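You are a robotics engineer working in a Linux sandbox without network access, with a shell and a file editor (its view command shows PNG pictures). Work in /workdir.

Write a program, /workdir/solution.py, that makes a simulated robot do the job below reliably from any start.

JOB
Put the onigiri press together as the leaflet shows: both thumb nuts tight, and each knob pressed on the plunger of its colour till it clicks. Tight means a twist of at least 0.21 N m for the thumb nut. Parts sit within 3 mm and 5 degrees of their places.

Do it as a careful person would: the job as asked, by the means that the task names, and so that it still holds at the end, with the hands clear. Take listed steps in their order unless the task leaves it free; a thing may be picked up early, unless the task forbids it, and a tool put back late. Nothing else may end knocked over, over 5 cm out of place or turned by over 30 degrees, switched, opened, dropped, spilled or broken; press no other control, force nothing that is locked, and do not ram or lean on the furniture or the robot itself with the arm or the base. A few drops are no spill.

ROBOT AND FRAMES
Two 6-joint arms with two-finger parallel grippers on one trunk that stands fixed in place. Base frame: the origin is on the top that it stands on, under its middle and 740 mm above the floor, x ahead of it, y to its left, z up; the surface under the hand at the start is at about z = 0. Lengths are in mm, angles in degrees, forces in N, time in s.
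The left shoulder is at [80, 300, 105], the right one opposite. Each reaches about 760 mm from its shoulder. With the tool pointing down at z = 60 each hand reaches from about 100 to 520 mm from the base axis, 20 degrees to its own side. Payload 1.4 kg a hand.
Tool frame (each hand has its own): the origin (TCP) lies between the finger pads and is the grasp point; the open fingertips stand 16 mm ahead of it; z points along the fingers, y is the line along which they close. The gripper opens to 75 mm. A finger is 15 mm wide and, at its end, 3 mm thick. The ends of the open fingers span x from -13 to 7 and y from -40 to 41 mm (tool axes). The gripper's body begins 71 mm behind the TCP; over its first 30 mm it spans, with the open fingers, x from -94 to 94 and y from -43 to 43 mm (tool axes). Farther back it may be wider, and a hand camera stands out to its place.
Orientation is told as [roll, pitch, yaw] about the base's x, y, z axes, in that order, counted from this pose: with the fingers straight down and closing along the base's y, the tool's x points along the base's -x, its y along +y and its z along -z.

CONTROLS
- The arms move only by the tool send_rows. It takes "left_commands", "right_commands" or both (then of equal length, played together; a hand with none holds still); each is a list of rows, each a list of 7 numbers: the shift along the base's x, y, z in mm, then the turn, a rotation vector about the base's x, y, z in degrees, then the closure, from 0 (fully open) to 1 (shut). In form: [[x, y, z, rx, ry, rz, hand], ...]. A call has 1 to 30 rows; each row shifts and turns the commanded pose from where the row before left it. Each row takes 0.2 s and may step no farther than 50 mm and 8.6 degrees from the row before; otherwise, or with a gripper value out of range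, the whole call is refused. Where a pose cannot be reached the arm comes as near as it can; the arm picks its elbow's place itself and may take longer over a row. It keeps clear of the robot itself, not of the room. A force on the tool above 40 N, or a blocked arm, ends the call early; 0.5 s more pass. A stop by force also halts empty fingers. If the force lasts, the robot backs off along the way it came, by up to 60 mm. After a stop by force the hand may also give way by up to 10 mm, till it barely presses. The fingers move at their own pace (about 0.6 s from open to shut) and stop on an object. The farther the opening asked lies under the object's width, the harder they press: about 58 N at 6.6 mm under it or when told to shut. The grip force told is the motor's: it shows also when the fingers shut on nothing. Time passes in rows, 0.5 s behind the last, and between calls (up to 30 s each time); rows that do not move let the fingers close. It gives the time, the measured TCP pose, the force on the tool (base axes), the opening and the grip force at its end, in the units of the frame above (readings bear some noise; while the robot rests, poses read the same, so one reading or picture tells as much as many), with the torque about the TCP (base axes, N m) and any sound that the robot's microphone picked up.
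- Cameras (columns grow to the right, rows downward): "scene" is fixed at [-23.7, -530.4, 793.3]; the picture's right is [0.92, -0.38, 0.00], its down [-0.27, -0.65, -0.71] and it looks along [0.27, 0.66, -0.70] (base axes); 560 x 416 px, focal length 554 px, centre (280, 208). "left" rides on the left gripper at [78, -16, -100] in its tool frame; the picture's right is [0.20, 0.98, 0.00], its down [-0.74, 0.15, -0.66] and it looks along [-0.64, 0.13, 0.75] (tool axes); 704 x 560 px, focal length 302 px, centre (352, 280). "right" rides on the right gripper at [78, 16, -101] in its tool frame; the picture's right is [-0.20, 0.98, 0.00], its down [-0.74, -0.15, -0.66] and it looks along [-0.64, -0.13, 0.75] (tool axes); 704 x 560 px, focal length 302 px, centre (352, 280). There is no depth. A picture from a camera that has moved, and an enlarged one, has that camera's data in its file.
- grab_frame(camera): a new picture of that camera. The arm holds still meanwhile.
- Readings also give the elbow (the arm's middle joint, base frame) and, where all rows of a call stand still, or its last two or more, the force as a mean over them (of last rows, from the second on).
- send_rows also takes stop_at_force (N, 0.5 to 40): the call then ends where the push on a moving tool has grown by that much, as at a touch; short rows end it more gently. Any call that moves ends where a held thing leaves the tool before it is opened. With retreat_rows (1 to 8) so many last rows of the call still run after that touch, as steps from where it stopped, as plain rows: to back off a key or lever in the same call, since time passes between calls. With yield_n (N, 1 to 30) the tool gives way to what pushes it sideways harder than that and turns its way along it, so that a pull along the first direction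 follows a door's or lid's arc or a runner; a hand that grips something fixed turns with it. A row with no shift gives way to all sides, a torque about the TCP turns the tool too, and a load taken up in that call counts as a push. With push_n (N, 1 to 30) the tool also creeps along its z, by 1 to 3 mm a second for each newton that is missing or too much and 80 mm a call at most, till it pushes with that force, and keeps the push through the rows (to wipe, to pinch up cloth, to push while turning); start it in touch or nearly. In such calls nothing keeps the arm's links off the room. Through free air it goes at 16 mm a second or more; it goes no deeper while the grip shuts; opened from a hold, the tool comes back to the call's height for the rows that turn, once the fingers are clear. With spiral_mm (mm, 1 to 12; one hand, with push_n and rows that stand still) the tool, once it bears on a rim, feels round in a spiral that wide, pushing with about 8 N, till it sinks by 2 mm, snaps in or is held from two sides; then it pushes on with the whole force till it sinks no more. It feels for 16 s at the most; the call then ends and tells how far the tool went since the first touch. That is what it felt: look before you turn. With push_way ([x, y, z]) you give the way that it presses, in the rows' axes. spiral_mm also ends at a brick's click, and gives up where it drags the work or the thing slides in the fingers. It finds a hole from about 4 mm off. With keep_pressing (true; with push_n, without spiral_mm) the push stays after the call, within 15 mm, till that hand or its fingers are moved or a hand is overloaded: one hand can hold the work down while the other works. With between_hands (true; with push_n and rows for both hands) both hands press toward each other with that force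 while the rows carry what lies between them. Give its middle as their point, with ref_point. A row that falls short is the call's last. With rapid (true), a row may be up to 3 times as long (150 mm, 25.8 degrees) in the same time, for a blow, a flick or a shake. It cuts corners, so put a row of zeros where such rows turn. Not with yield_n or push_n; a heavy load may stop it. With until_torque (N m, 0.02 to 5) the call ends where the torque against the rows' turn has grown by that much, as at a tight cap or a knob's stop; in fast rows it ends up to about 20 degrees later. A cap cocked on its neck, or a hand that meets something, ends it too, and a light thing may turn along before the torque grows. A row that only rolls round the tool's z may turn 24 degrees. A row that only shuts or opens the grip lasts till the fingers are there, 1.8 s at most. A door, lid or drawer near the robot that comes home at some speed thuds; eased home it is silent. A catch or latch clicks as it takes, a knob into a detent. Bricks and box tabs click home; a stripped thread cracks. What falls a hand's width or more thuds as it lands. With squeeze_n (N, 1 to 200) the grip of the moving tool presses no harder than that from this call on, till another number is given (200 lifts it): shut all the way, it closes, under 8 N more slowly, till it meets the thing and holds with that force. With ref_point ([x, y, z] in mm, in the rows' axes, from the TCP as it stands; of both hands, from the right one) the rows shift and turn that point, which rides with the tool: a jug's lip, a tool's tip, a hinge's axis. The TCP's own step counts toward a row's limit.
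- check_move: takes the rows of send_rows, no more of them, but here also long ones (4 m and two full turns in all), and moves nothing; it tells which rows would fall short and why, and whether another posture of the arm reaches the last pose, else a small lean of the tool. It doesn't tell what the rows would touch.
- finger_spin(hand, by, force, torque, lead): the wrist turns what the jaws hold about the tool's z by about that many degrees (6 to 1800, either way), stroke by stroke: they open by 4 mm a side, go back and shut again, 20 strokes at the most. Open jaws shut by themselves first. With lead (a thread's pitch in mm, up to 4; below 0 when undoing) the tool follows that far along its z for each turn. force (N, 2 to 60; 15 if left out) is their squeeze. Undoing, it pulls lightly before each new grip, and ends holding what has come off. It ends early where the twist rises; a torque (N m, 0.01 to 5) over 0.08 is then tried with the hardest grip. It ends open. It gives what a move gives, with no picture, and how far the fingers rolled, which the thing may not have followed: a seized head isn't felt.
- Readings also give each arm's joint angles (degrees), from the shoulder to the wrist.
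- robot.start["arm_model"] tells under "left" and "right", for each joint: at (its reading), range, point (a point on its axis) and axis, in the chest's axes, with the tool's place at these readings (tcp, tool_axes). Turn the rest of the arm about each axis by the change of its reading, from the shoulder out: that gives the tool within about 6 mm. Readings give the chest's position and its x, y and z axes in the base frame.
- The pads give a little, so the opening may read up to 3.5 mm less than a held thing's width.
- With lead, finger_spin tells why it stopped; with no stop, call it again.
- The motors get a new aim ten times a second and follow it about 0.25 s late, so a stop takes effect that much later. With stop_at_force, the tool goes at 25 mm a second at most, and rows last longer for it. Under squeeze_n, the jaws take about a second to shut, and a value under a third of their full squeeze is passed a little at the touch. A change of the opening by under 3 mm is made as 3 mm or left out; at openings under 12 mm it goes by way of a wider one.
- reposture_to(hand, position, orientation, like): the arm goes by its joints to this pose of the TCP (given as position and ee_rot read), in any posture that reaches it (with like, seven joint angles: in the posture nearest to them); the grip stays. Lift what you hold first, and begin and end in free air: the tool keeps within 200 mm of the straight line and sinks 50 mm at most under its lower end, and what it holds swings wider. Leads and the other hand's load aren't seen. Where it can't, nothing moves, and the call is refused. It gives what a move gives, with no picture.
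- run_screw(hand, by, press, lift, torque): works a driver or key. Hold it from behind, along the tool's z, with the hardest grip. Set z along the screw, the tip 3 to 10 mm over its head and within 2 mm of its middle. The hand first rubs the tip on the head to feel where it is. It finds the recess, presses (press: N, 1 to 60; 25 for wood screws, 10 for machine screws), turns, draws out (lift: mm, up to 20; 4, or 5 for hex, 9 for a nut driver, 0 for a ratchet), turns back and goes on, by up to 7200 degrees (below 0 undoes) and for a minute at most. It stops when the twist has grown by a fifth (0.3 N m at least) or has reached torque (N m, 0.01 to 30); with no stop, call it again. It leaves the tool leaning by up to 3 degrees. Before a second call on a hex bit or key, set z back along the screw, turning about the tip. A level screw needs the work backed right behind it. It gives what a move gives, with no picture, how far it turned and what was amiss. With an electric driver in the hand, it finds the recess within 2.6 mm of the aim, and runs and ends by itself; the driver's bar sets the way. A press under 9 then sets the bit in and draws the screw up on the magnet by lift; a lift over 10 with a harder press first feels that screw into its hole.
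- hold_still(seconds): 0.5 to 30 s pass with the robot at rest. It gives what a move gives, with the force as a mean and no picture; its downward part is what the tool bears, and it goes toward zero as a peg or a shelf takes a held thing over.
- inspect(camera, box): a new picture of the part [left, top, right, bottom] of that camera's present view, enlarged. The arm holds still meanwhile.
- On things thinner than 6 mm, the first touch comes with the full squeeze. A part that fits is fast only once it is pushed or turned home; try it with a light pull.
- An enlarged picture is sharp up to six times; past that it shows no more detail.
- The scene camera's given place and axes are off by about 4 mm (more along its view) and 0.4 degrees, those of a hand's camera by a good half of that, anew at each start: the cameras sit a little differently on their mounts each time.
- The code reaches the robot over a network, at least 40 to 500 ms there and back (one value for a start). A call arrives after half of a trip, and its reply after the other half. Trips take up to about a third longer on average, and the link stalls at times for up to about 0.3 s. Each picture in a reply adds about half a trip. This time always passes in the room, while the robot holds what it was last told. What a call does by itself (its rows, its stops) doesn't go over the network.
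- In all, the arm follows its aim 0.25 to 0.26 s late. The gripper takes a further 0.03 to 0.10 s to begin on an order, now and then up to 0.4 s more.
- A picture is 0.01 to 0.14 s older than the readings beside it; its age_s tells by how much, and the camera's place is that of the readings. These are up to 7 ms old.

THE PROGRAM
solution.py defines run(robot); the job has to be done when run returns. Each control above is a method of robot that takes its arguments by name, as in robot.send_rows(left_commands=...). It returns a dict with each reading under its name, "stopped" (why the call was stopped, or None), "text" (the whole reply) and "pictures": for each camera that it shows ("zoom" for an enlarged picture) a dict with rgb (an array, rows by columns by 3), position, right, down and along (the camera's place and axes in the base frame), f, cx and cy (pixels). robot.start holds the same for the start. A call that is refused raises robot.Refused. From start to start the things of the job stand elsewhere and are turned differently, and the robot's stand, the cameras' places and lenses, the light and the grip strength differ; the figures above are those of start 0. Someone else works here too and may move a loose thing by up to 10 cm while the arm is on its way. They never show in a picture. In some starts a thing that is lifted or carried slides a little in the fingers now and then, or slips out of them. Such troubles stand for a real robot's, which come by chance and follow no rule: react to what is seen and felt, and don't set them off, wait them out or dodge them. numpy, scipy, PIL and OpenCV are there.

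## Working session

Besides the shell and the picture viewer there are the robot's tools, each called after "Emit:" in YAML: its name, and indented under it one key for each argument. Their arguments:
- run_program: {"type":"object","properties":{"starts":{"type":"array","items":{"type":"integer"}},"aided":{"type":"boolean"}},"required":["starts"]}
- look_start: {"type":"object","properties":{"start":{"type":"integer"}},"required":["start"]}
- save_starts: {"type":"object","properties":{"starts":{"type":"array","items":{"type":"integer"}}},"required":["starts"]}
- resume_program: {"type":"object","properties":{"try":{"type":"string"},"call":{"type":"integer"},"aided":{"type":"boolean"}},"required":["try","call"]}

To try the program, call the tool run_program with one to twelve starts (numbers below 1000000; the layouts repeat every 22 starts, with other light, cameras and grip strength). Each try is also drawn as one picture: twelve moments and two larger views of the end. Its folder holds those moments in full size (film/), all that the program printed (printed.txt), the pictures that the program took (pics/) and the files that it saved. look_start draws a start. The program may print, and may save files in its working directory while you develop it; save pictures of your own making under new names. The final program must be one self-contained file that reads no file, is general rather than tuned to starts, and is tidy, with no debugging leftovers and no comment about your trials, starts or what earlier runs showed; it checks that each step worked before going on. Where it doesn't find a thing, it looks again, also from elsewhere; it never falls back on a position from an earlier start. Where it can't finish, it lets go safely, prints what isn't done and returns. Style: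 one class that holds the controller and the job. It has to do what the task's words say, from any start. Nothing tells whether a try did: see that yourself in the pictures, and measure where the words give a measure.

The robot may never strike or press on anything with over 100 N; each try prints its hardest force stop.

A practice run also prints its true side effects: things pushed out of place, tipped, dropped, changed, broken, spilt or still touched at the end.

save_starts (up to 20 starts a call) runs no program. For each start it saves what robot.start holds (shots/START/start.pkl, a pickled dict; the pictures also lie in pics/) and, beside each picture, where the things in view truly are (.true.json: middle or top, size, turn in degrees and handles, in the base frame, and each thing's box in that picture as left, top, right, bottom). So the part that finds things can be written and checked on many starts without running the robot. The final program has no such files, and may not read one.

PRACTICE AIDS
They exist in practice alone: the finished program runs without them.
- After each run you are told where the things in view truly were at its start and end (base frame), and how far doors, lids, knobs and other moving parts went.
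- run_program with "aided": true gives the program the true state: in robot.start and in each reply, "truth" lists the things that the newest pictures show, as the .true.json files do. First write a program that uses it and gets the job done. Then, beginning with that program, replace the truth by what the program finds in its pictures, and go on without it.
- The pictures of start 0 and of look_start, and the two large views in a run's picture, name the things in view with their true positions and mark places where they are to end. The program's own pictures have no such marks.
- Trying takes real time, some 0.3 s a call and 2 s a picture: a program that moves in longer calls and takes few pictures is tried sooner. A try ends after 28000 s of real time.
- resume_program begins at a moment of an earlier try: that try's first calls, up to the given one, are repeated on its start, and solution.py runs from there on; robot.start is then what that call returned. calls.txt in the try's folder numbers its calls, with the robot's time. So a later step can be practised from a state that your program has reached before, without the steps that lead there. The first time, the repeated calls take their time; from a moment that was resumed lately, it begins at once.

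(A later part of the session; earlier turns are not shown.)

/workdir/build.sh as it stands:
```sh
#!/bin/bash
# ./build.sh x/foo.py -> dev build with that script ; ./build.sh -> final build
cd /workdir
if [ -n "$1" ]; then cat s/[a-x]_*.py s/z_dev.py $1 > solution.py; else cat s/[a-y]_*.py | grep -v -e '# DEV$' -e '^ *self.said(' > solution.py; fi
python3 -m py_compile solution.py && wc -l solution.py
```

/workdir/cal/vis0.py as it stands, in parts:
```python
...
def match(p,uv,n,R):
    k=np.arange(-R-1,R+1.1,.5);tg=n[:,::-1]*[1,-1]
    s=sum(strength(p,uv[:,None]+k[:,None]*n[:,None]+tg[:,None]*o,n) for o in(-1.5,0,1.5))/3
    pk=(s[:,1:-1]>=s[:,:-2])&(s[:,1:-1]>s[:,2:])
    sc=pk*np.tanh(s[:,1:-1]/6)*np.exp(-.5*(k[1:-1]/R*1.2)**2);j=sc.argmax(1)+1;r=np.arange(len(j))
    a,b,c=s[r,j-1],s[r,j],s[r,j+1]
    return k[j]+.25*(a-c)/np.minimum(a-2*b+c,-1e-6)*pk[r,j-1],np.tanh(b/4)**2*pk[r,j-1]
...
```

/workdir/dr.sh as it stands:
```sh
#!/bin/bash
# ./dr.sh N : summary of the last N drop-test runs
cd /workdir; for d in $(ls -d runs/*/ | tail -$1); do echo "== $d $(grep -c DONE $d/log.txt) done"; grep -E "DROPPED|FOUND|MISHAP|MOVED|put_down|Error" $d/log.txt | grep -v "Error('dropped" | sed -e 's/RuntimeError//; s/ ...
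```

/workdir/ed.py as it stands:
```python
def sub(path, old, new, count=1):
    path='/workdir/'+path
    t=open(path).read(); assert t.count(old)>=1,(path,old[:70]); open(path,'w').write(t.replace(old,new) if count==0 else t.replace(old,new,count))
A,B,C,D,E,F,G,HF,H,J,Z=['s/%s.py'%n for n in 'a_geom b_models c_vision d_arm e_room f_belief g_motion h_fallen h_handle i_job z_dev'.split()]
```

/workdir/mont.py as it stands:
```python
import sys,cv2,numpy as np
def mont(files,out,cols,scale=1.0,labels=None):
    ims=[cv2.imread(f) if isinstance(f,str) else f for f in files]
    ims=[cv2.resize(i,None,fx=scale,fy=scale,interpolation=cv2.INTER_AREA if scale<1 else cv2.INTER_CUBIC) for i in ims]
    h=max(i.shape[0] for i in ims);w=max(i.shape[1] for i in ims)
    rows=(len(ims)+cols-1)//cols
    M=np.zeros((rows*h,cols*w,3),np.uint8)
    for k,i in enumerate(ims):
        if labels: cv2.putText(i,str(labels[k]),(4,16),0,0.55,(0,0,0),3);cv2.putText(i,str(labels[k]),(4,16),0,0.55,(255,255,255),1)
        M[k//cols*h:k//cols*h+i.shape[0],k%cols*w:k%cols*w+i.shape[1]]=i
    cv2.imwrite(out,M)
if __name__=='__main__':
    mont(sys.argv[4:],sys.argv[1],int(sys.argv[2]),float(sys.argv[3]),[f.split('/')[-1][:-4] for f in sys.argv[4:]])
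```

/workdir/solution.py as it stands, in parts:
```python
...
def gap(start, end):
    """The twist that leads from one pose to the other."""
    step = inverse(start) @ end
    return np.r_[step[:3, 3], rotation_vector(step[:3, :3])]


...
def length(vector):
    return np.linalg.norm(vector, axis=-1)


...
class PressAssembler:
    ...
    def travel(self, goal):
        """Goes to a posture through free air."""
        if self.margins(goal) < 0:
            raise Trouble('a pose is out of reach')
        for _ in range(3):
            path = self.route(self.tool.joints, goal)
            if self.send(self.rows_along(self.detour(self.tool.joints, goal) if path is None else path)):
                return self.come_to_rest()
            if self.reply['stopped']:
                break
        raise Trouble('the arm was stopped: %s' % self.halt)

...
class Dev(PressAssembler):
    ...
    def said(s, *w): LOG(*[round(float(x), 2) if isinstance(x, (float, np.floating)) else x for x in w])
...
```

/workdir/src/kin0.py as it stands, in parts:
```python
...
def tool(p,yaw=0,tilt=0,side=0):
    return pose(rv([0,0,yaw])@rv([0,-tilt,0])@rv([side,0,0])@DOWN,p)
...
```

Emit:
run_program:
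  starts: [507,509,513,514,518,523,527,521]
  aided: true

```text
start 507: the program ran to its end; ended at 1017 s after 842 calls; force stops 0; side effects: none; picture: runs/051_start507/film.png
truly, at the start (base frame, mm): onigiri press base middle [256.0, 129.0, 57.0], turned -94.0 degrees; mould plate middle [404.0, 135.0, 9.0], turned -88.0 degrees; heart ring middle [110.0, 169.0, 18.0], turned 117.0 degrees; heart plunger middle [163.0, -55.0, 45.0], turned 8.0 degrees; triangle ring middle [93.0, 37.0, 18.0], turned 11.0 degrees; triangle plunger middle [296.0, -105.0, 45.0], turned 114.0 degrees; round ring middle [429.0, -131.0, 18.0], turned 81.0 degrees; round plunger middle [398.0, -35.0, 45.0], turned 71.0 degrees; guide bar middle [489.0, 144.0, 6.0], turned 91.0 degrees; pink knob middle [282.0, 338.0, 15.0], turned 60.0 degrees; yellow knob middle [160.0, 252.0, 15.0], turned -112.0 degrees; green knob middle [170.0, 311.0, 15.0], turned 162.0 degrees; thumb nut middle [351.0, 325.0, 9.0], turned 0.0 degrees; thumb nut middle [454.0, 333.0, 9.0], turned 32.0 degrees; upper bento tier middle [405.0, -265.0, 26.0], turned -87.0 degrees; green divider middle [270.0, -285.0, 25.0], turned -90.0 degrees
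truly, at the end (base frame, mm): onigiri press base middle [256.0, 129.0, 57.0], turned -94.0 degrees; mould plate middle [256.0, 129.0, 29.0], turned -94.0 degrees; heart ring middle [260.0, 192.0, 49.0], turned -94.0 degrees; heart plunger middle [260.0, 192.0, 82.0], turned -94.0 degrees; triangle ring middle [255.0, 132.0, 49.0], turned 26.0 degrees; triangle plunger middle [253.0, 125.0, 82.0], turned 146.0 degrees; round ring middle [252.0, 66.0, 49.0], turned 62.0 degrees; round plunger middle [251.0, 66.0, 82.0], turned 72.0 degrees; guide bar middle [256.0, 128.0, 97.0], turned 86.0 degrees; pink knob middle [261.0, 192.0, 128.0], turned -3.0 degrees; yellow knob middle [255.0, 129.0, 128.0], turned -129.0 degrees; green knob middle [251.0, 66.0, 128.0], turned -146.0 degrees; thumb nut middle [264.0, 245.0, 111.0], turned -30.0 degrees; thumb nut middle [247.0, 13.0, 111.0], turned -70.0 degrees; pink band middle [190.0, -440.0, 50.0], turned -90.0 degrees; bento box middle [320.0, -475.0, 23.0], turned -90.0 degrees
Trying again, as dropped.
Trying again, as dropped.
Trying again, as dropped.
Trying again, as dropped.
END [] cpu 120

start 509: the program ran to its end; ended at 853 s after 552 calls; force stops 0; side effects: none; picture: runs/051_start509/film.png
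truly, at the start (base frame, mm): onigiri press base middle [326.0, 270.0, 57.0], turned -91.0 degrees; mould plate middle [420.0, 260.0, 9.0], turned -89.0 degrees; heart ring middle [345.0, 483.0, 18.0], turned 91.0 degrees; heart plunger middle [185.0, 194.0, 45.0], turned -44.0 degrees; triangle ring middle [232.0, 308.0, 18.0], turned -101.0 degrees; triangle plunger middle [246.0, 1.0, 45.0], turned -25.0 degrees; round ring middle [151.0, 97.0, 18.0], turned -132.0 degrees; round plunger middle [455.0, 94.0, 45.0], turned -86.0 degrees; guide bar middle [527.0, 230.0, 6.0], turned -95.0 degrees; pink knob middle [212.0, 381.0, 15.0], turned 165.0 degrees; yellow knob middle [420.0, 447.0, 15.0], turned 8.0 degrees; green knob middle [145.0, 297.0, 15.0], turned 121.0 degrees; thumb nut middle [470.0, 396.0, 9.0], turned -95.0 degrees; folded blue t-shirt middle [205.0, 659.0, 30.0], turned -89.0 degrees; folded blue t-shirt middle [211.0, 665.0, 10.0], turned -91.0 degrees; bento box middle [370.0, -325.0, 23.0], turned -90.0 degrees
truly, at the end (base frame, mm): onigiri press base middle [326.0, 270.0, 57.0], turned -91.0 degrees; mould plate middle [326.0, 270.0, 29.0], turned -91.0 degrees; heart ring middle [326.0, 333.0, 49.0], turned -91.0 degrees; heart plunger middle [326.0, 332.0, 82.0], turned -91.0 degrees; triangle ring middle [325.0, 274.0, 49.0], turned 29.0 degrees; triangle plunger middle [325.0, 273.0, 82.0], turned 29.0 degrees; round ring middle [324.0, 207.0, 49.0], turned 13.0 degrees; round plunger middle [324.0, 207.0, 82.0], turned -77.0 degrees; guide bar middle [326.0, 269.0, 97.0], turned 89.0 degrees; pink knob middle [326.0, 332.0, 128.0], turned 108.0 degrees; yellow knob middle [327.0, 269.0, 128.0], turned 10.0 degrees; green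 knob middle [324.0, 207.0, 128.0], turned -60.0 degrees; thumb nut middle [324.0, 154.0, 111.0], turned -26.0 degrees; thumb nut middle [328.0, 386.0, 111.0], turned -114.0 degrees; pink band middle [240.0, -290.0, 50.0], turned -90.0 degrees; bento box middle [370.0, -325.0, 23.0], turned -90.0 degrees
Trying again, as dropped.
Trying again, as dropped.
Trying again, as dropped.
END [] cpu 55

start 513: the program ran to its end; ended at 1462 s after 1045 calls; force stops 0; side effects: none; picture: runs/051_start513/film.png
truly, at the start (base frame, mm): onigiri press base middle [367.0, 207.0, 57.0], turned -91.0 degrees; mould plate middle [467.0, 215.0, 9.0], turned -87.0 degrees; heart ring middle [247.0, 211.0, 18.0], turned -47.0 degrees; heart plunger middle [325.0, -35.0, 45.0], turned 144.0 degrees; triangle ring middle [243.0, 314.0, 18.0], turned 28.0 degrees; triangle plunger middle [113.0, 41.0, 45.0], turned -55.0 degrees; round ring middle [232.0, 43.0, 18.0], turned -149.0 degrees; round plunger middle [416.0, -22.0, 45.0], turned 173.0 degrees; guide bar middle [534.0, 220.0, 6.0], turned -89.0 degrees; pink knob middle [289.0, 389.0, 15.0], turned -176.0 degrees; yellow knob middle [76.0, 111.0, 15.0], turned 20.0 degrees; green knob middle [157.0, 217.0, 15.0], turned 160.0 degrees; thumb nut middle [387.0, 407.0, 9.0], turned -104.0 degrees; thumb nut middle [165.0, 279.0, 9.0], turned 60.0 degrees; bento box middle [370.0, -375.0, 23.0], turned -90.0 degrees; green divider middle [320.0, -225.0, 25.0], turned -90.0 degrees
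truly, at the end (base frame, mm): onigiri press base middle [367.0, 207.0, 57.0], turned -91.0 degrees; mould plate middle [368.0, 207.0, 29.0], turned -91.0 degrees; heart ring middle [368.0, 270.0, 49.0], turned -91.0 degrees; heart plunger middle [368.0, 271.0, 82.0], turned -90.0 degrees; triangle ring middle [371.0, 206.0, 49.0], turned -91.0 degrees; triangle plunger middle [372.0, 206.0, 82.0], turned -92.0 degrees; round ring middle [366.0, 145.0, 49.0], turned 0.0 degrees; round plunger middle [367.0, 144.0, 82.0], turned -173.0 degrees; guide bar middle [367.0, 207.0, 97.0], turned -91.0 degrees; pink knob middle [368.0, 271.0, 128.0], turned 153.0 degrees; yellow knob middle [368.0, 206.0, 128.0], turned 22.0 degrees; green knob middle [367.0, 144.0, 128.0], turned -110.0 degrees; thumb nut middle [369.0, 323.0, 111.0], turned 156.0 degrees; thumb nut middle [365.0, 91.0, 111.0], turned 69.0 degrees; pink band middle [240.0, -340.0, 50.0], turned -90.0 degrees; bento box middle [370.0, -375.0, 23.0], turned -90.0 degrees
Trying again, as dropped.
Trying again, as dropped.
Trying again, as the round ring is in doubt.
Trying again, as dropped.
Trying again, as dropped.
Trying again, as the first thumb nut is not to be found.
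Trying again, as the first thumb nut is not to be found.
Trying again, as dropped.
END [] cpu 242

start 514: the program ran to its end; ended at 950 s after 795 calls; force stops 0; side effects: none; picture: runs/051_start514/film.png
truly, at the start (base frame, mm): onigiri press base middle [357.0, 134.0, 57.0], turned -91.0 degrees; mould plate middle [457.0, 142.0, 9.0], turned -89.0 degrees; heart ring middle [251.0, 294.0, 18.0], turned -176.0 degrees; heart plunger middle [446.0, -40.0, 45.0], turned 6.0 degrees; triangle ring middle [160.0, 286.0, 18.0], turned 168.0 degrees; triangle plunger middle [280.0, -75.0, 45.0], turned 101.0 degrees; round ring middle [159.0, -95.0, 18.0], turned -132.0 degrees; round plunger middle [130.0, 89.0, 45.0], turned -65.0 degrees; guide bar middle [527.0, 91.0, 6.0], turned -87.0 degrees; pink knob middle [229.0, 97.0, 15.0], turned 28.0 degrees; yellow knob middle [250.0, 21.0, 15.0], turned -48.0 degrees; green knob middle [391.0, 360.0, 15.0], turned -5.0 degrees; thumb nut middle [112.0, 192.0, 9.0], turned 39.0 degrees; thumb nut middle [337.0, 324.0, 9.0], turned 133.0 degrees; green divider middle [320.0, -285.0, 25.0], turned -90.0 degrees; upper bento tier middle [455.0, -265.0, 26.0], turned -87.0 degrees
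truly, at the end (base frame, mm): onigiri press base middle [357.0, 134.0, 57.0], turned -91.0 degrees; mould plate middle [358.0, 133.0, 29.0], turned -90.0 degrees; heart ring middle [357.0, 196.0, 49.0], turned -90.0 degrees; heart plunger middle [358.0, 195.0, 82.0], turned -90.0 degrees; triangle ring middle [356.0, 137.0, 49.0], turned 30.0 degrees; triangle plunger middle [357.0, 131.0, 82.0], turned 150.0 degrees; round ring middle [358.0, 70.0, 49.0], turned -131.0 degrees; round plunger middle [358.0, 69.0, 82.0], turned -23.0 degrees; guide bar middle [358.0, 133.0, 97.0], turned -91.0 degrees; pink knob middle [358.0, 195.0, 128.0], turned 58.0 degrees; yellow knob middle [359.0, 134.0, 128.0], turned -17.0 degrees; green knob middle [358.0, 69.0, 128.0], turned -62.0 degrees; thumb nut middle [356.0, 18.0, 111.0], turned -112.0 degrees; thumb nut middle [358.0, 250.0, 111.0], turned 23.0 degrees; pink band middle [240.0, -440.0, 50.0], turned -90.0 degrees; green divider middle [320.0, -325.0, 25.0], turned -90.0 degrees
Trying again, as dropped.
Trying again, as dropped.
Trying again, as the arm is held back.
END [] cpu 72

start 518: the program ran to its end; ended at 951 s after 754 calls; force stops 0; side effects: none; picture: runs/051_start518/film.png
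truly, at the start (base frame, mm): onigiri press base middle [356.0, 397.0, 57.0], turned 85.0 degrees; mould plate middle [468.0, 338.0, 9.0], turned -88.0 degrees; heart ring middle [241.0, 511.0, 18.0], turned -64.0 degrees; heart plunger middle [359.0, 140.0, 45.0], turned -152.0 degrees; triangle ring middle [191.0, 369.0, 18.0], turned -107.0 degrees; triangle plunger middle [160.0, 92.0, 45.0], turned -121.0 degrees; round ring middle [108.0, 181.0, 18.0], turned 23.0 degrees; round plunger middle [205.0, 257.0, 45.0], turned -118.0 degrees; guide bar middle [539.0, 381.0, 6.0], turned -91.0 degrees; pink knob middle [107.0, 528.0, 15.0], turned -21.0 degrees; yellow knob middle [301.0, 588.0, 15.0], turned -136.0 degrees; green knob middle [443.0, 586.0, 15.0], turned -123.0 degrees; thumb nut middle [534.0, 579.0, 9.0], turned 3.0 degrees; thumb nut middle [472.0, 480.0, 9.0], turned 86.0 degrees; bento box middle [370.0, -225.0, 23.0], turned -90.0 degrees; bento lid middle [500.0, -225.0, 20.0], turned -92.0 degrees
truly, at the end (base frame, mm): onigiri press base middle [356.0, 397.0, 57.0], turned 85.0 degrees; mould plate middle [356.0, 398.0, 29.0], turned -95.0 degrees; heart ring middle [361.0, 460.0, 49.0], turned -95.0 degrees; heart plunger middle [362.0, 460.0, 82.0], turned -95.0 degrees; triangle ring middle [359.0, 397.0, 49.0], turned -95.0 degrees; triangle plunger middle [360.0, 397.0, 82.0], turned -95.0 degrees; round ring middle [350.0, 335.0, 49.0], turned 109.0 degrees; round plunger middle [351.0, 335.0, 82.0], turned -125.0 degrees; guide bar middle [357.0, 398.0, 97.0], turned -95.0 degrees; pink knob middle [362.0, 460.0, 128.0], turned -74.0 degrees; yellow knob middle [356.0, 397.0, 128.0], turned -173.0 degrees; green knob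 middle [351.0, 335.0, 128.0], turned -113.0 degrees; thumb nut middle [347.0, 282.0, 111.0], turned -27.0 degrees; thumb nut middle [366.0, 513.0, 111.0], turned 111.0 degrees; bento box middle [370.0, -225.0, 23.0], turned -90.0 degrees; bento lid middle [500.0, -225.0, 20.0], turned -92.0 degrees
Trying again, as dropped.
END [] cpu 75

start 523: the program ran to its end; ended at 1170 s after 901 calls; force stops 0; side effects: none; picture: runs/051_start523/film.png
truly, at the start (base frame, mm): onigiri press base middle [356.0, 252.0, 57.0], turned -92.0 degrees; mould plate middle [475.0, 213.0, 9.0], turned -92.0 degrees; heart ring middle [229.0, 188.0, 18.0], turned 175.0 degrees; heart plunger middle [323.0, 43.0, 45.0], turned 148.0 degrees; triangle ring middle [151.0, -31.0, 18.0], turned 62.0 degrees; triangle plunger middle [234.0, 291.0, 45.0], turned -167.0 degrees; round ring middle [209.0, 103.0, 18.0], turned 155.0 degrees; round plunger middle [489.0, 9.0, 45.0], turned 3.0 degrees; guide bar middle [540.0, 220.0, 6.0], turned -91.0 degrees; pink knob middle [260.0, 372.0, 15.0], turned -93.0 degrees; yellow knob middle [167.0, 306.0, 15.0], turned 55.0 degrees; green knob middle [536.0, 443.0, 15.0], turned 172.0 degrees; thumb nut middle [461.0, 367.0, 9.0], turned -148.0 degrees; thumb nut middle [274.0, 454.0, 9.0], turned 17.0 degrees; bento box middle [370.0, -375.0, 23.0], turned -90.0 degrees; green divider middle [320.0, -225.0, 25.0], turned -90.0 degrees
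truly, at the end (base frame, mm): onigiri press base middle [356.0, 252.0, 57.0], turned -92.0 degrees; mould plate middle [355.0, 252.0, 29.0], turned -92.0 degrees; heart ring middle [357.0, 316.0, 49.0], turned -93.0 degrees; heart plunger middle [357.0, 316.0, 82.0], turned -92.0 degrees; triangle ring middle [354.0, 256.0, 49.0], turned 29.0 degrees; triangle plunger middle [355.0, 249.0, 82.0], turned 148.0 degrees; round ring middle [353.0, 189.0, 49.0], turned -70.0 degrees; round plunger middle [353.0, 189.0, 82.0], turned 25.0 degrees; guide bar middle [356.0, 252.0, 97.0], turned -92.0 degrees; pink knob middle [357.0, 316.0, 128.0], turned -155.0 degrees; yellow knob middle [357.0, 253.0, 128.0], turned -110.0 degrees; green knob middle [353.0, 189.0, 128.0], turned 140.0 degrees; thumb nut middle [360.0, 368.0, 111.0], turned 157.0 degrees; thumb nut middle [351.0, 136.0, 111.0], turned -70.0 degrees; pink band middle [240.0, -340.0, 50.0], turned -90.0 degrees; bento box middle [370.0, -375.0, 23.0], turned -90.0 degrees
Trying again, as dropped.
Trying again, as dropped.
Trying again, as the arm was stopped: stopped in row 4 (left hand): the held thing left the tool; the commanded pose is now the measured one.
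Trying again, as the arm was stopped: stopped in row 7 (left hand): the held thing left the tool; the commanded pose is now the measured one.
Trying again, as the heart ring is in doubt.
END [] cpu 150

start 527: the program ran to its end; ended at 1276 s after 771 calls; force stops 0; side effects: none; picture: runs/051_start527/film.png
truly, at the start (base frame, mm): onigiri press base middle [367.0, 483.0, 57.0], turned -91.0 degrees; mould plate middle [467.0, 501.0, 9.0], turned -92.0 degrees; heart ring middle [243.0, 537.0, 18.0], turned -7.0 degrees; heart plunger middle [261.0, 635.0, 45.0], turned 150.0 degrees; triangle ring middle [210.0, 329.0, 18.0], turned 101.0 degrees; triangle plunger middle [416.0, 265.0, 45.0], turned 108.0 degrees; round ring middle [327.0, 237.0, 18.0], turned 83.0 degrees; round plunger middle [127.0, 367.0, 45.0], turned 99.0 degrees; guide bar middle [540.0, 470.0, 6.0], turned -91.0 degrees; pink knob middle [112.0, 525.0, 15.0], turned 33.0 degrees; yellow knob middle [493.0, 670.0, 15.0], turned 62.0 degrees; green knob middle [414.0, 670.0, 15.0], turned -129.0 degrees; thumb nut middle [258.0, 420.0, 9.0], turned -171.0 degrees; thumb nut middle [91.0, 660.0, 9.0], turned 164.0 degrees; bento box middle [370.0, -125.0, 23.0], turned -90.0 degrees; bento lid middle [500.0, -125.0, 20.0], turned -92.0 degrees
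truly, at the end (base frame, mm): onigiri press base middle [367.0, 483.0, 57.0], turned -91.0 degrees; mould plate middle [367.0, 483.0, 29.0], turned -91.0 degrees; heart ring middle [368.0, 546.0, 49.0], turned -91.0 degrees; heart plunger middle [368.0, 545.0, 82.0], turned -91.0 degrees; triangle ring middle [365.0, 486.0, 49.0], turned 29.0 degrees; triangle plunger middle [365.0, 479.0, 82.0], turned 149.0 degrees; round ring middle [366.0, 421.0, 49.0], turned -157.0 degrees; round plunger middle [366.0, 421.0, 82.0], turned -80.0 degrees; guide bar middle [367.0, 483.0, 97.0], turned -91.0 degrees; pink knob middle [368.0, 545.0, 128.0], turned 2.0 degrees; yellow knob middle [367.0, 483.0, 128.0], turned 31.0 degrees; green knob middle [366.0, 421.0, 128.0], turned 158.0 degrees; thumb nut middle [369.0, 599.0, 111.0], turned 158.0 degrees; thumb nut middle [365.0, 367.0, 111.0], turned 68.0 degrees; bento box middle [370.0, -125.0, 23.0], turned -90.0 degrees; bento lid middle [500.0, -125.0, 20.0], turned -92.0 degrees
Trying again, as dropped.
Trying again, as dropped.
Trying again, as dropped.
END [] cpu 91

start 521: the program ran to its end; ended at 1154 s after 869 calls; force stops 0; side effects: none; picture: runs/051_start521/film.png
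truly, at the start (base frame, mm): onigiri press base middle [338.0, 345.0, 57.0], turned -88.0 degrees; mould plate middle [460.0, 371.0, 9.0], turned -98.0 degrees; heart ring middle [224.0, 569.0, 18.0], turned -33.0 degrees; heart plunger middle [102.0, 150.0, 45.0], turned 8.0 degrees; triangle ring middle [225.0, 331.0, 18.0], turned -99.0 degrees; triangle plunger middle [509.0, 187.0, 45.0], turned 177.0 degrees; round ring middle [372.0, 129.0, 18.0], turned -56.0 degrees; round plunger middle [181.0, 220.0, 45.0], turned 118.0 degrees; guide bar middle [540.0, 370.0, 6.0], turned -91.0 degrees; pink knob middle [136.0, 482.0, 15.0], turned 4.0 degrees; yellow knob middle [470.0, 507.0, 15.0], turned 94.0 degrees; green knob middle [317.0, 519.0, 15.0], turned 8.0 degrees; thumb nut middle [163.0, 423.0, 9.0], turned -162.0 degrees; thumb nut middle [466.0, 567.0, 9.0], turned -28.0 degrees; bento box middle [370.0, -225.0, 23.0], turned -90.0 degrees; folded blue t-shirt middle [205.0, 759.0, 30.0], turned -89.0 degrees
truly, at the end (base frame, mm): onigiri press base middle [338.0, 345.0, 57.0], turned -88.0 degrees; mould plate middle [338.0, 345.0, 29.0], turned -88.0 degrees; heart ring middle [336.0, 408.0, 49.0], turned -86.0 degrees; heart plunger middle [335.0, 408.0, 82.0], turned -86.0 degrees; triangle ring middle [341.0, 346.0, 49.0], turned -88.0 degrees; triangle plunger middle [335.0, 341.0, 82.0], turned 152.0 degrees; round ring middle [339.0, 283.0, 49.0], turned 50.0 degrees; round plunger middle [339.0, 284.0, 82.0], turned 118.0 degrees; guide bar middle [338.0, 345.0, 97.0], turned 92.0 degrees; pink knob middle [336.0, 408.0, 128.0], turned -73.0 degrees; yellow knob middle [337.0, 344.0, 128.0], turned 79.0 degrees; green knob middle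 [339.0, 284.0, 128.0], turned 127.0 degrees; thumb nut middle [341.0, 229.0, 111.0], turned 163.0 degrees; thumb nut middle [334.0, 461.0, 111.0], turned -111.0 degrees; bento box middle [370.0, -225.0, 23.0], turned -90.0 degrees; bento lid middle [500.0, -225.0, 20.0], turned -92.0 degrees
Trying again, as dropped.
Trying again, as dropped.
Trying again, as dropped.
Trying again, as the press is not where it was.
Trying again, as dropped.
Trying again, as the arm was stopped: stopped in row 5 (left hand): the held thing left the tool; the commanded pose is now the measured one.
Trying again, as the triangle plunger is in doubt.
Trying again, as the arm was stopped: stopped in row 5 (left hand): the held thing left the tool; the commanded pose is now the measured one.
END [] cpu 158
```

```bash
cd /workdir; rm -rf s_bak5; cp -r s s_bak5; ./dr.sh 8 140 30 | grep -v '^\[.*MOVED'; grep -h flip runs/051_*/log.txt
```

```text
== runs/051_start507/ 13 done
[26 t46] DROPPED mould plate 0.44 [357.41 120.49 150.4 ]
[44 t78] FOUND mould plate (([399.95, 133.09, 8.5 ]), 0) [[398.0, 136.0, 9.0]]
[119 t151] put_down heart ring [135.01 129.94 0.09 -0.2 -0.02 10.09] 0.2
[174 t210] DROPPED triangle ring 0.94 [258.86 126.25 124.99]
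[220 t274] FOUND triangle ring (([256.31, 114.45, 52.16]), 7) [[253.0, 119.0, 53.0]]
[649 t802] DROPPED pink knob 0.46 [298.83 266.62 140.76]
[663 t828] FOUND pink knob (([291.72, 317.55, 14.85]), 0) [[289.0, 319.0, 15.0]]
[766 t927] DROPPED green knob 0.88 [253.72 63.95 148.51]
[795 t963] FOUND green knob (([263.98, 82.28, 115.98]), 0) [[263.0, 85.0, 117.0]]
== runs/051_start509/ 13 done
[34 t64] DROPPED mould plate 0.88 [317.01 267.92 125.68]
[192 t282] DROPPED round plunger 1 [317.98 204.93 122.19]
[213 t314] DROPPED guide bar 1 [319.86 269.26 148.85]
== runs/051_start513/ 14 done
[36 t52] DROPPED mould plate 0.7 [371.77 206.4 140.04]
[67 t95] FOUND mould plate (([452.21, 209.99, 8.5 ]), 0) [[453.0, 210.0, 9.0]]
[199 t251] DROPPED heart plunger 0.67 [376.06 179.78 138.68]
[215 t277] FOUND heart plunger (([325.42, 136.16, 77.58]), 52) [[328.0, 137.0, 77.0]]
[237 t305] MISHAP ('the round ring is in doubt') 
[240 t308] put_down heart plunger [ 195.17 69.64 0.15 -0.12 -0.57 -104.72] 0.51
[323 t409] DROPPED triangle plunger 0.44 [219.23 96.26 125.09]
[345 t435] FOUND triangle plunger (([261.18, 127.58, 9.71]), 100) [[263.0, 124.0, 9.0]]
[355 t449] put_down triangle plunger [ 261.76 -13.09 25.92 32.92 -123.73 -98.65] 102.88
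[378 t487] FOUND triangle plunger (([239.35, 24.64, 8.62]), 97) [[245.0, 25.0, 9.0]]
[388 t499] put_down triangle plunger [229.53 153.96 4.45 9.42 16.3 119.13] 15.59
[483 t616] DROPPED first thumb nut 0.96 [368.44 325.48 134.92]
[543 t740] NOTFOUND first thumb nut False [[57.0, 414.0, 9.0], [165.0, 279.0, 9.0]]
[543 t740] MISHAP ('the first thumb nut is not to be found') 
[624 t868] NOTFOUND first thumb nut False [[57.0, 414.0, 9.0], [165.0, 279.0, 9.0]]
[624 t868] MISHAP ('the first thumb nut is not to be found') 
[689 t996] FOUND first thumb nut (([ 58.05, 416.09, 9. ]), 0) [[57.0, 414.0, 9.0], [165.0, 279.0, 9.0]]
[963 t1373] DROPPED yellow knob 1 [367.72 206.58 147.95]
== runs/051_start514/ 13 done
[54 t69] DROPPED mould plate 1 [370.79 132.25 132.48]
[73 t89] DROPPED heart ring 0.52 [308.99 241.69 138.6 ]
[91 t119] FOUND heart ring (([254.29, 209.94, 18. ]), 0) [[243.0, 210.0, 18.0]]
[315 t353] MISHAP ('the arm is held back') 
== runs/051_start518/ 13 done
[272 t310] DROPPED guide bar 0.88 [363.85 390.73 145.7 ]
[303 t357] FOUND guide bar (([464.02, 397.94, 5.5 ]), 0) [[461.0, 406.0, 6.0]]
== runs/051_start521/ 15 done
[66 t101] DROPPED mould plate 0.42 [417.66 358.01 139.95]
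[80 t130] FOUND mould plate (([453.23, 362.95, 8.5 ]), 0) [[460.0, 373.0, 9.0]]
[173 t234] DROPPED triangle ring 0.42 [294.91 335.63 92.62]
[191 t263] FOUND triangle ring (([230.12, 331.2 , 18. ]), 0) [[241.0, 336.0, 18.0]]
[277 t364] DROPPED heart plunger 1 [333.26 400.38 125.69]
[306 t400] MISHAP ('the press is not where it was') 
[394 t486] DROPPED guide bar 0.27 [491.26 346.22 133.7 ]
[408 t514] FOUND guide bar (([519.27, 358.85, 5.5 ]), 0) [[528.0, 371.0, 6.0]]
[422 t531] MISHAP ('the arm was stopped: stopped in row 5 (left hand): the held thing left the tool; the commanded pose is now the measured 
[436 t560] FOUND guide bar (([520.94, 358.46, 5.5 ]), 0) [[529.0, 370.0, 6.0]]
[456 t584] MISHAP ('the triangle plunger is in doubt') 
[459 t587] put_down guide bar [210.07 145.02 1.82 -1.21 -0.29 179.97] 0.79
[484 t630] MISHAP ('the arm was stopped: stopped in row 5 (left hand): the held thing left the tool; the commanded pose is now the measured 
[502 t658] FOUND guide bar (([215.89, 127.71, 5.5 ]), 0) [[226.0, 136.0, 6.0]]
== runs/051_start523/ 14 done
[30 t50] DROPPED mould plate 0.77 [347.91 252.58 129.9 ]
[61 t96] FOUND mould plate (([322.82, 254.79, 31.78]), 12) [[328.0, 256.0, 32.0]]
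[211 t273] DROPPED heart plunger 0.82 [365.03 293.09 168.2 ]
[225 t296] FOUND heart plunger (([471.56, 203.27, 11.53]), 104) [[476.0, 205.0, 13.0]]
[238 t310] put_down heart plunger [ 233.15 17.02 24.28 -58.03 -101.59 82.11] 101.8
[240 t314] MISHAP ('the arm was stopped: stopped in row 4 (left hand): the held thing left the tool; the commanded pose is now the measured 
[262 t360] FOUND heart plunger (([478.33, 193.53, 11.87]), 101) [[482.0, 196.0, 13.0]]
[274 t374] put_down heart plunger [ 246.97 168. 25.73 -33.16 -123.41 98.61] 102.76
[275 t377] MISHAP ('the arm was stopped: stopped in row 7 (left hand): the held thing left the tool; the commanded pose is now the measured 
[289 t402] FOUND heart plunger (([463.1 , 199.97, 45. ]), 0) [[468.0, 201.0, 45.0]]
[347 t459] MISHAP ('the heart ring is in doubt') 
[350 t462] put_down heart plunger [ 195.48 84.46 0.32 0.54 -1.11 -149.07] 0.92
[390 t515] FOUND heart ring (([192.62, 92.28, 18. ]), 0) [[198.0, 92.0, 18.0]]
[434 t565] FOUND heart plunger (([192.48, 92.42, 45. ]), 0) [[198.0, 94.0, 45.0]]
== runs/051_start527/ 13 done
[31 t70] DROPPED mould plate 0.94 [367.73 482.42 130.69]
[132 t221] DROPPED triangle ring 0.85 [366.35 481.15 125.33]
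[155 t267] FOUND triangle ring (([257.43, 468.25, 20.33]), 90) [[259.0, 467.0, 19.0]]
[232 t388] DROPPED heart plunger 0.5 [293.91 570.52 114.87]
[246 t418] FOUND heart plunger (([337.91, 578.13, 37.47]), 54) [[339.0, 580.0, 37.0]]
[262 t440] put_down heart plunger [241.02 557.98 5.9 12.72 16.74 14.85] 20.97
```

```bash
cd /workdir; grep -E '^\[(30[0-9]|31[0-9]|32[0-4]) ' runs/051_start514/log.txt | cut -c1-200; grep -E '^\[(33[0-9]|34[0-9]|350) ' runs/051_start523/log.txt | cut -c1-200 | grep -v '] lag'
```

```text
[305 t341]   look x1.6 0.1s guibar q0.76 v1.0 s9
[309 t346] grip guide bar 31.0 32.0
[311 t347]   look x3.3 0.1s guibar q0.84 v0.8
[311 t347] hold [ 0.46  0.02 -0.97  0.07  0.01  0.03]
[312 t350] lag [  2.59 -31.95  -5.63   6.49   1.18  -1.29]
[313 t351] lag [-10.07  -4.72 -10.03   0.23  -1.49   1.62]
[314 t352] lag [-9.51 -2.79 -7.96 -0.18 -1.56  1.82]
[315 t353] MISHAP RuntimeError('the arm is held back') | come_to_rest:1376 < travel:1361 < travel:2419 < fit:2081 < fit:2403 < step:2296 < assemble:2309
[318 t356]   look x3.3 0.1s guibar q0.52 v0.8 c0.5
[319 t357] lag [ 5.95  0.72  5.47 -0.07  0.74 -1.28]
[320 t357]   look x1.0 0.2s bas! q0.33 v0.3 c0.2; pinkno q0.82 v1.0; yelkno q0.80 v1.0 c0.6; guibar! q0.34 v0.9
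[321 t360] lag [ 5.8  -0.55  5.12 -0.51  1.58 -1.04]
[322 t360]   look x1.0 0.3s bas q0.62 v0.9; moupla q0.68 v0.3; hearin q0.63 v0.8; heaplu! q0.08 v0.5; pinkno q0.74 v1.0; tririn q0.67 v0.8; triplu q0.60 v0.6; yelkno q0.79 v1.0; rourin q0.79 v0.7; rou
[323 t362] lag [ 3.    0.99  7.61  0.69  0.36 -0.98]
[324 t362]   look x1.0 0.2s bas! q0.59 v0.3 c0.3; pinkno q0.82 v1.0; yelkno q0.82 v1.0 c0.6; guibar! q0.37 v1.0
[332 t449]   look x2.1 0.3s bas q0.57 v0.3; moupla q0.87 v0.3; guibar q0.91 v0.4; hearin q0.87 v0.7; tririn q0.83 v0.9; grekno q0.91 v1.0; firthunut q0.83 v0.8; heaplu q0.77 v0.8 s18
[332 t449] line_up heart plunger 32.6 [-0.12  3.04  1.72 -2.   -0.2  -0.22] hand [  11.42    0.28   57.83  118.88 -120.11  -14.92]
[336 t452]   look x2.0 0.2s bas q0.62 v0.3; moupla q0.87 v0.3; guibar q0.92 v0.5; hearin q0.60 v0.8 s30; tririn q0.80 v0.9; grekno q0.89 v1.0; firthunut q0.84 v0.8; heaplu q0.77 v0.6
[336 t452] line_up heart plunger 32.6 [-0.08  1.85  0.67  0.37  0.16 -0.06] hand [  11.49    0.26   57.38  118.96 -120.5   -14.29]
[339 t453]   look x2.0 0.2s bas q0.55 v0.3; moupla q0.89 v0.3; guibar~ q0.90 v0.5 c0.4; hearin q0.51 v0.8 s24; tririn q0.81 v0.9; grekno q0.88 v1.0; firthunut q0.87 v0.7; heaplu q0.85 v0.6
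[339 t453] line_up heart plunger 32.6 [-0.12  1.77 -0.34 -0.15 -0.18  0.  ] hand [  11.47    0.26   57.66  118.79 -120.37  -14.66]
[342 t455]   look x2.0 0.2s bas q0.58 v0.3; moupla q0.89 v0.3; guibar q0.92 v0.5 c0.5; hearin q0.52 v0.8 s27; tririn q0.83 v0.9; grekno q0.84 v1.0; firthunut q0.86 v0.7; heaplu q0.77 v0.6
[342 t455] line_up heart plunger 32.6 [-0.2   1.77  0.21  0.03 -0.11  0.02] hand [  11.49    0.25   57.52  118.83 -120.49  -14.49]
[347 t459]   look x2.0 0.3s bas q0.60 v0.3; moupla q0.90 v0.3; guibar q0.92 v0.5; hearin q0.58 v0.8 s36; tririn q0.81 v0.9; grekno q0.87 v1.0; firthunut q0.82 v0.7; heaplu q0.78 v0.6
[347 t459] line_up heart plunger 32.6 [ 0.03  1.68  0.54 -0.13 -0.17  0.13] hand [  11.51    0.25   57.36  118.86 -120.61  -14.27]
[347 t459] MISHAP RuntimeError('the heart ring is in doubt') | fit:2093 < fit:2403 < step:2296 < assemble:2309
[350 t462]   look x2.3 0.2s guibar q0.94 v0.5; hearin! q0.08 v0.5; tririn q0.77 v0.5; grekno q0.87 v1.0; firthunut q0.87 v0.9; heaplu q0.81 v0.8
[350 t462] put_down heart plunger [ 195.48   84.46    0.32    0.54   -1.11 -149.07] 0.92
```

```bash
cd /workdir; python3 mont.py v/a.png 3 0.75 runs/051_start514/fit0311.jpg runs/051_start514/fit0318.jpg runs/051_start514/fit0320.jpg runs/051_start523/fit0332.jpg runs/051_start523/fit0339.jpg runs/051_start523/fit0350.jpg; grep -E '^\[(31[0-9]|32[0-9]) ' runs/051_start523/log.txt | cut -c1-170 | grep -v -e '] lag' | tail -12; grep -E '^\[(29[0-9]|30[0-4]|32[5-9]|33[0-9]|34[0-9]) ' runs/051_start514/log.txt | grep -v -e '] lag' -e ' look' | cut -c1-170
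```

```text
[312 t424] line_up heart plunger 32.6 [ 0.12 -0.41  0.27  0.01 -0.09  0.14] hand [   6.72    0.33   58.07  121.27 -122.09  -10.52]
[313 t426]    < send_rows stopped in row 6 (left hand): the force on the tool changed by as much as was asked; the commanded pose now lies on the row's line, as far along
[313 t426] lowered [-0.1  -1.87 26.56  0.15 -0.13  0.09] [-0.5, 0.1, 0.2] stopped in row 6 (left hand): the force on the tool changed by as much as was asked; the command
[315 t432]    < send_rows stopped in row 5 (left hand): the force on the tool changed by as much as was asked; the commanded pose now lies on the row's line, as far along
[315 t432] lowered [-0.47  3.07 25.42  1.44  0.17  0.06] [-0.7, -0.7, 0.0] stopped in row 5 (left hand): the force on the tool changed by as much as was asked; the comman
[317 t438]    < send_rows stopped in row 4 (left hand): the force on the tool changed by as much as was asked; the commanded pose now lies on the row's line, as far along
[317 t438] lowered [-0.39  3.21 24.14  0.25 -0.04 -0.28] [-0.5, -0.3, 0.3] stopped in row 4 (left hand): the force on the tool changed by as much as was asked; the comman
[318 t439]    < send_rows stopped in row 5 (left hand): the force on the tool changed by as much as was asked; the commanded pose now lies on the row's line, as far along
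[318 t439] lowered [-0.45  3.21 24.05 -0.15 -0.03  0.12] [-0.1, -0.4, -1.7] stopped in row 5 (left hand): the force on the tool changed by as much as was asked; the comma
[320 t440]   look x1.0 0.4s bas q0.56 v0.6; moupla q0.87 v0.5 s10; guibar q0.94 v0.6; hearin q0.92 v0.6; tririn q0.85 v0.9; rourin q0.87 v0.9; rouplu q0.98 v0.3; grekno q
[326 t444]   look x2.0 0.3s moupla q0.88 v0.3; guibar q0.93 v0.4; hearin q0.87 v0.6; tririn q0.78 v0.9; grekno q0.94 v1.0; firthunut q0.86 v0.7; heaplu q0.59 v0.8 s64
[326 t444] line_up heart plunger 32.6 [-0.01  2.41 -0.87 -2.03  0.03  0.08] hand [  11.17    0.23   59.19  119.61 -121.34  -12.86]
[291 t324] line_up round plunger 32.6 [ 0.1  -0.23  0.89  0.21 -0.06  0.31] hand [  11.72    0.03   58.52 -102.13 -132.77   13.59]
[292 t327] lowered [-0.22  0.51  0.07  0.07 -0.16  0.38] [1.9, -1.3, 4.4] None
[295 t331] confirm round plunger True [ 0.02  0.34  0.22 -0.18 -0.02 -0.  ]
[295 t331] DONE round plunger wall 412
[295 t331] CHECKPOINT round_plunger call 295
[295 t331] plan guide bar 30 44.0 2.72
[334 t374] line_up guide bar 40 [ 0.03 -0.72  0.64 -0.06  0.26  0.01] hand [   5.41   -0.03   20.31 -173.73    0.1    46.94]
[337 t376] line_up guide bar 40 [ 0.17 -0.42 -0.03  0.07 -0.28  0.04] hand [   5.46   -0.03   20.37 -173.47    0.18   47.7 ]
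[338 t378]    < send_rows stopped in row 8 (left hand): the force on the tool changed by as much as was asked; the commanded pose now lies on the row's line, as far along
[338 t378] lowered [-0.76 -0.36 24.14 -0.52 -0.08  0.19] [-0.7, -0.2, 0.0] stopped in row 8 (left hand): the force on the tool changed by as much as was asked; the comman
[340 t384]    < send_rows stopped in row 6 (left hand): the force on the tool changed by as much as was asked; the commanded pose now lies on the row's line, as far along
[340 t384] lowered [-0.55  1.32 12.87 -0.28  0.1  -0.17] [-0.8, 0.1, -0.7] stopped in row 6 (left hand): the force on the tool changed by as much as was asked; the comman
[342 t389] lowered [-0.53 -1.08  0.68  0.8  -0.56  0.25] [1.0, -0.4, 6.1] None
[346 t393] confirm guide bar True [-0.31 -0.44  0.71  0.14  0.05  0.19]
[346 t393] DONE guide bar wall 512
[346 t393] CHECKPOINT guide_bar call 346
[346 t393] plan first thumb nut 10 52.64 0.77
```

View /workdir/v/a.png

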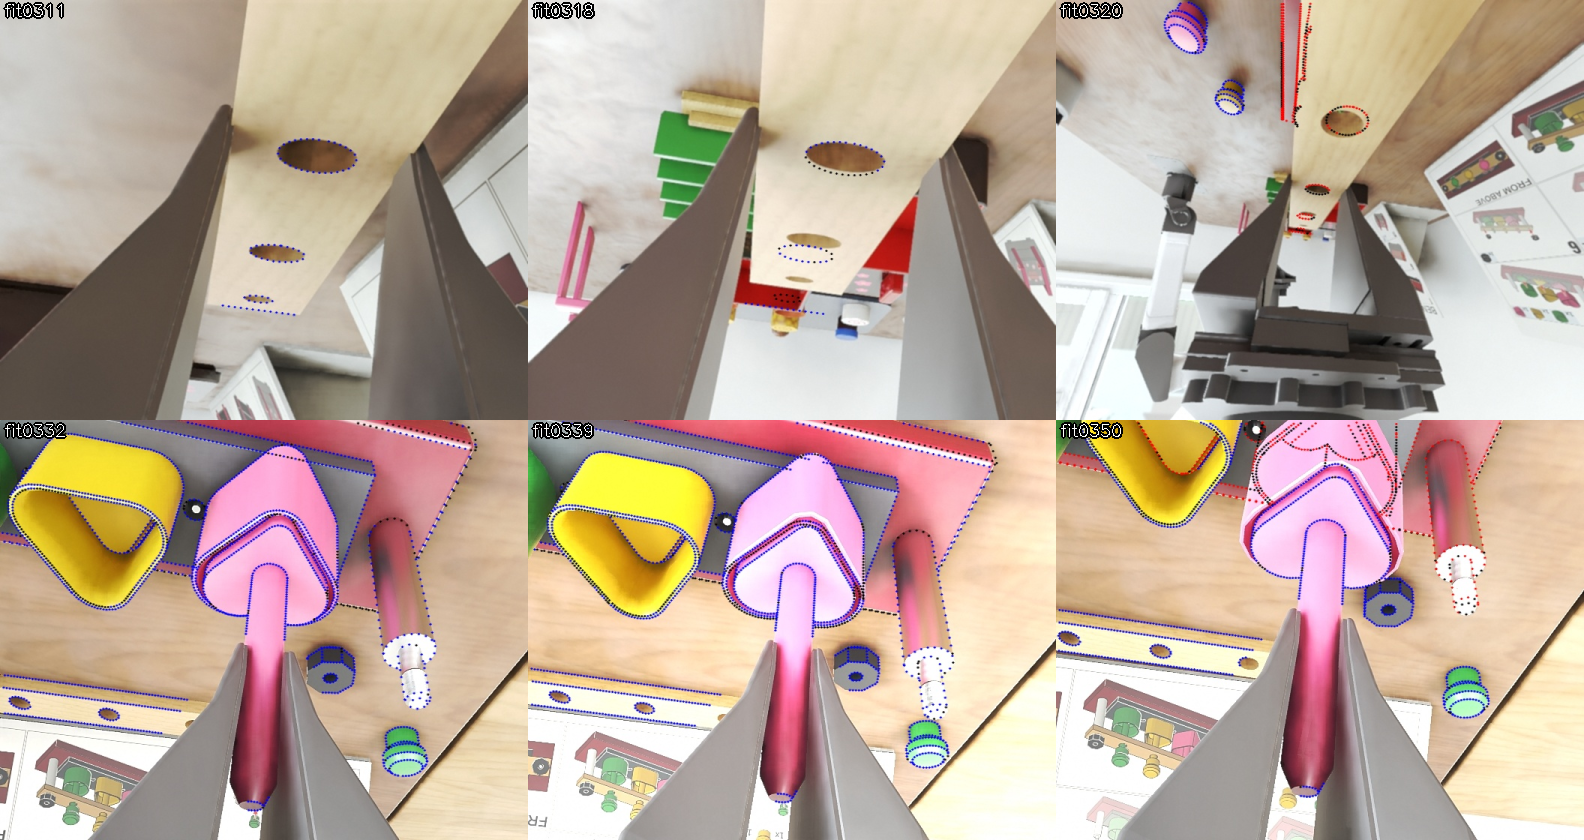

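```bash
cd /workdir; python3 - <<'E'
from ed import *
sub(G,'''        for _ in range(3):
            lag = gap(self.tool.reading, self.command)
            self.said('lag', lag)
            if length(lag[:3]) < 12 and length(lag[3:]) < 4:
''','''        for limit in (12, 12, 18):
            lag = gap(self.tool.reading, self.command)
            self.said('lag', lag)
            if length(lag[:3]) < limit and length(lag[3:]) < limit / 3:
''')
E
./build.sh; python3 lint.py; grep -n -i -E 'DEV|said|note\(|dump|pickle|open\(|trial|start [0-9]|runs?/|debug|truth' solution.py; grep -n 'print(' solution.py; grep -c '^class ' solution.py; python3 - <<'E'
import re
s=open('/workdir/solution.py').read()
print('triple blank',len(re.findall(r'\n\n\n\n',s)),'trailing ws',len(re.findall(r' +\n',s)))
L=s.splitlines()
for i,l in enumerate(L):
    if re.match(r'(def|class) ',l) and not (L[i-1]=='' and (L[i-2]=='' or L[i-2].startswith('# ---'))): print(i,l)
    if re.match(r'    def ',l) and L[i-1]!='' and not L[i-1].strip().endswith('"""'): print(i,l)
    if l.strip().startswith('# ---') and L[i-1]!='': print(i,l)
E
sed -n 1,30p solution.py
```

```text
2315 solution.py
uncalled run
uncalled __init__
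long Counter({100: 59, 105: 55, 110: 33, 115: 4})
733:    deviation = np.tile(errors[OFFSETS], (len(joints), 1))
734:    deviation[:, 1:4] += np.transpose(torques) * errors[SAG]
735:    return deviation
2291:                print('Trying again, as %s.' % trouble)
2311:        print('Not done: %s.' % ', '.join(undone) if undone else 'The press is put together.')
1
triple blank 0 trailing ws 0
905 # ---------------------------------------------------------------- the controller and the job
1982     # ------------------------------------------------------------ where the parts belong
"""Puts the onigiri press together with the left arm and its hand camera.

The parts are found by their colours and fitted to the pictures' edges. One Kalman filter holds
their poses together with the errors of the arm's readings. Each part is gripped, lined up over its
place by sight, lowered by feel and looked at again, in the leaflet's order. The nuts are turned
till the twist is felt, and the knobs pressed till they are heard to click. A part that has been
moved or has slipped is searched for, set upright if need be, and taken again.

Lengths are in mm and angles in degrees. A pose is a 4 x 4 matrix, and a twist is six numbers: a
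shift and a rotation vector, both in the axes of the pose that it changes.
"""
import re
from collections import Counter
from itertools import product
from types import SimpleNamespace as Record

import cv2
import numpy as np
from scipy.ndimage import gaussian_filter
from scipy.spatial import KDTree
from scipy.spatial.transform import Rotation

cv2.setNumThreads(1)

DOWN = np.diag([-1.0, 1.0, -1.0])
UP = np.array([0.0, 0.0, 1.0])


# ---------------------------------------------------------------- poses
```

```bash
cd /workdir; cat build.sh; tail -5 s/e_room.py; echo ----; head -5 s/f_belief.py; echo ----; tail -5 s/h*.py | tail -8; echo ----; head -5 s/i_job.py; ls s
```

```text
#!/bin/bash
# ./build.sh x/foo.py -> dev build with that script ; ./build.sh -> final build
cd /workdir
if [ -n "$1" ]; then cat s/[a-x]_*.py s/z_dev.py $1 > solution.py; else cat s/[a-y]_*.py | grep -v -e '# DEV$' -e '^ *self.said(' > solution.py; fi
python3 -m py_compile solution.py && wc -l solution.py
    slip = np.degrees(np.arctan2(hold[0, 2], hold[2, 2])) + 177 - last_tilt
    leaning = 57, steepest - 57
    stages = np.r_[np.linspace((steepest, 0), leaning, 5)[:-1], np.linspace(leaning, (3, slip), 10)]
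    return np.array([edge @ frame(turn=(0, -slope, 0)) @ inverse(edge)
                     @ pads @ frame(turn=(0, -turn, 0)) @ inverse(pads) @ hold for slope, turn in stages])
----
# ---------------------------------------------------------------- the controller and the job

ON_TABLE = np.array([1, 1, 0.01, 0.01, 0.01, 1])
Trouble = RuntimeError

----
----
    # ------------------------------------------------------------ where the parts belong

    def seat(self, part):
        """Where the part comes to rest when it is let down in its place, before any pressing or turning."""
        if part.kind == 'plate':
a_geom.py
b_models.py
c_vision.py
d_arm.py
e_room.py
f_belief.py
g_motion.py
h_fallen.py
h_handle.py
i_job.py
y_run.py
z_dev.pytail: option used in invalid context -- 5
```

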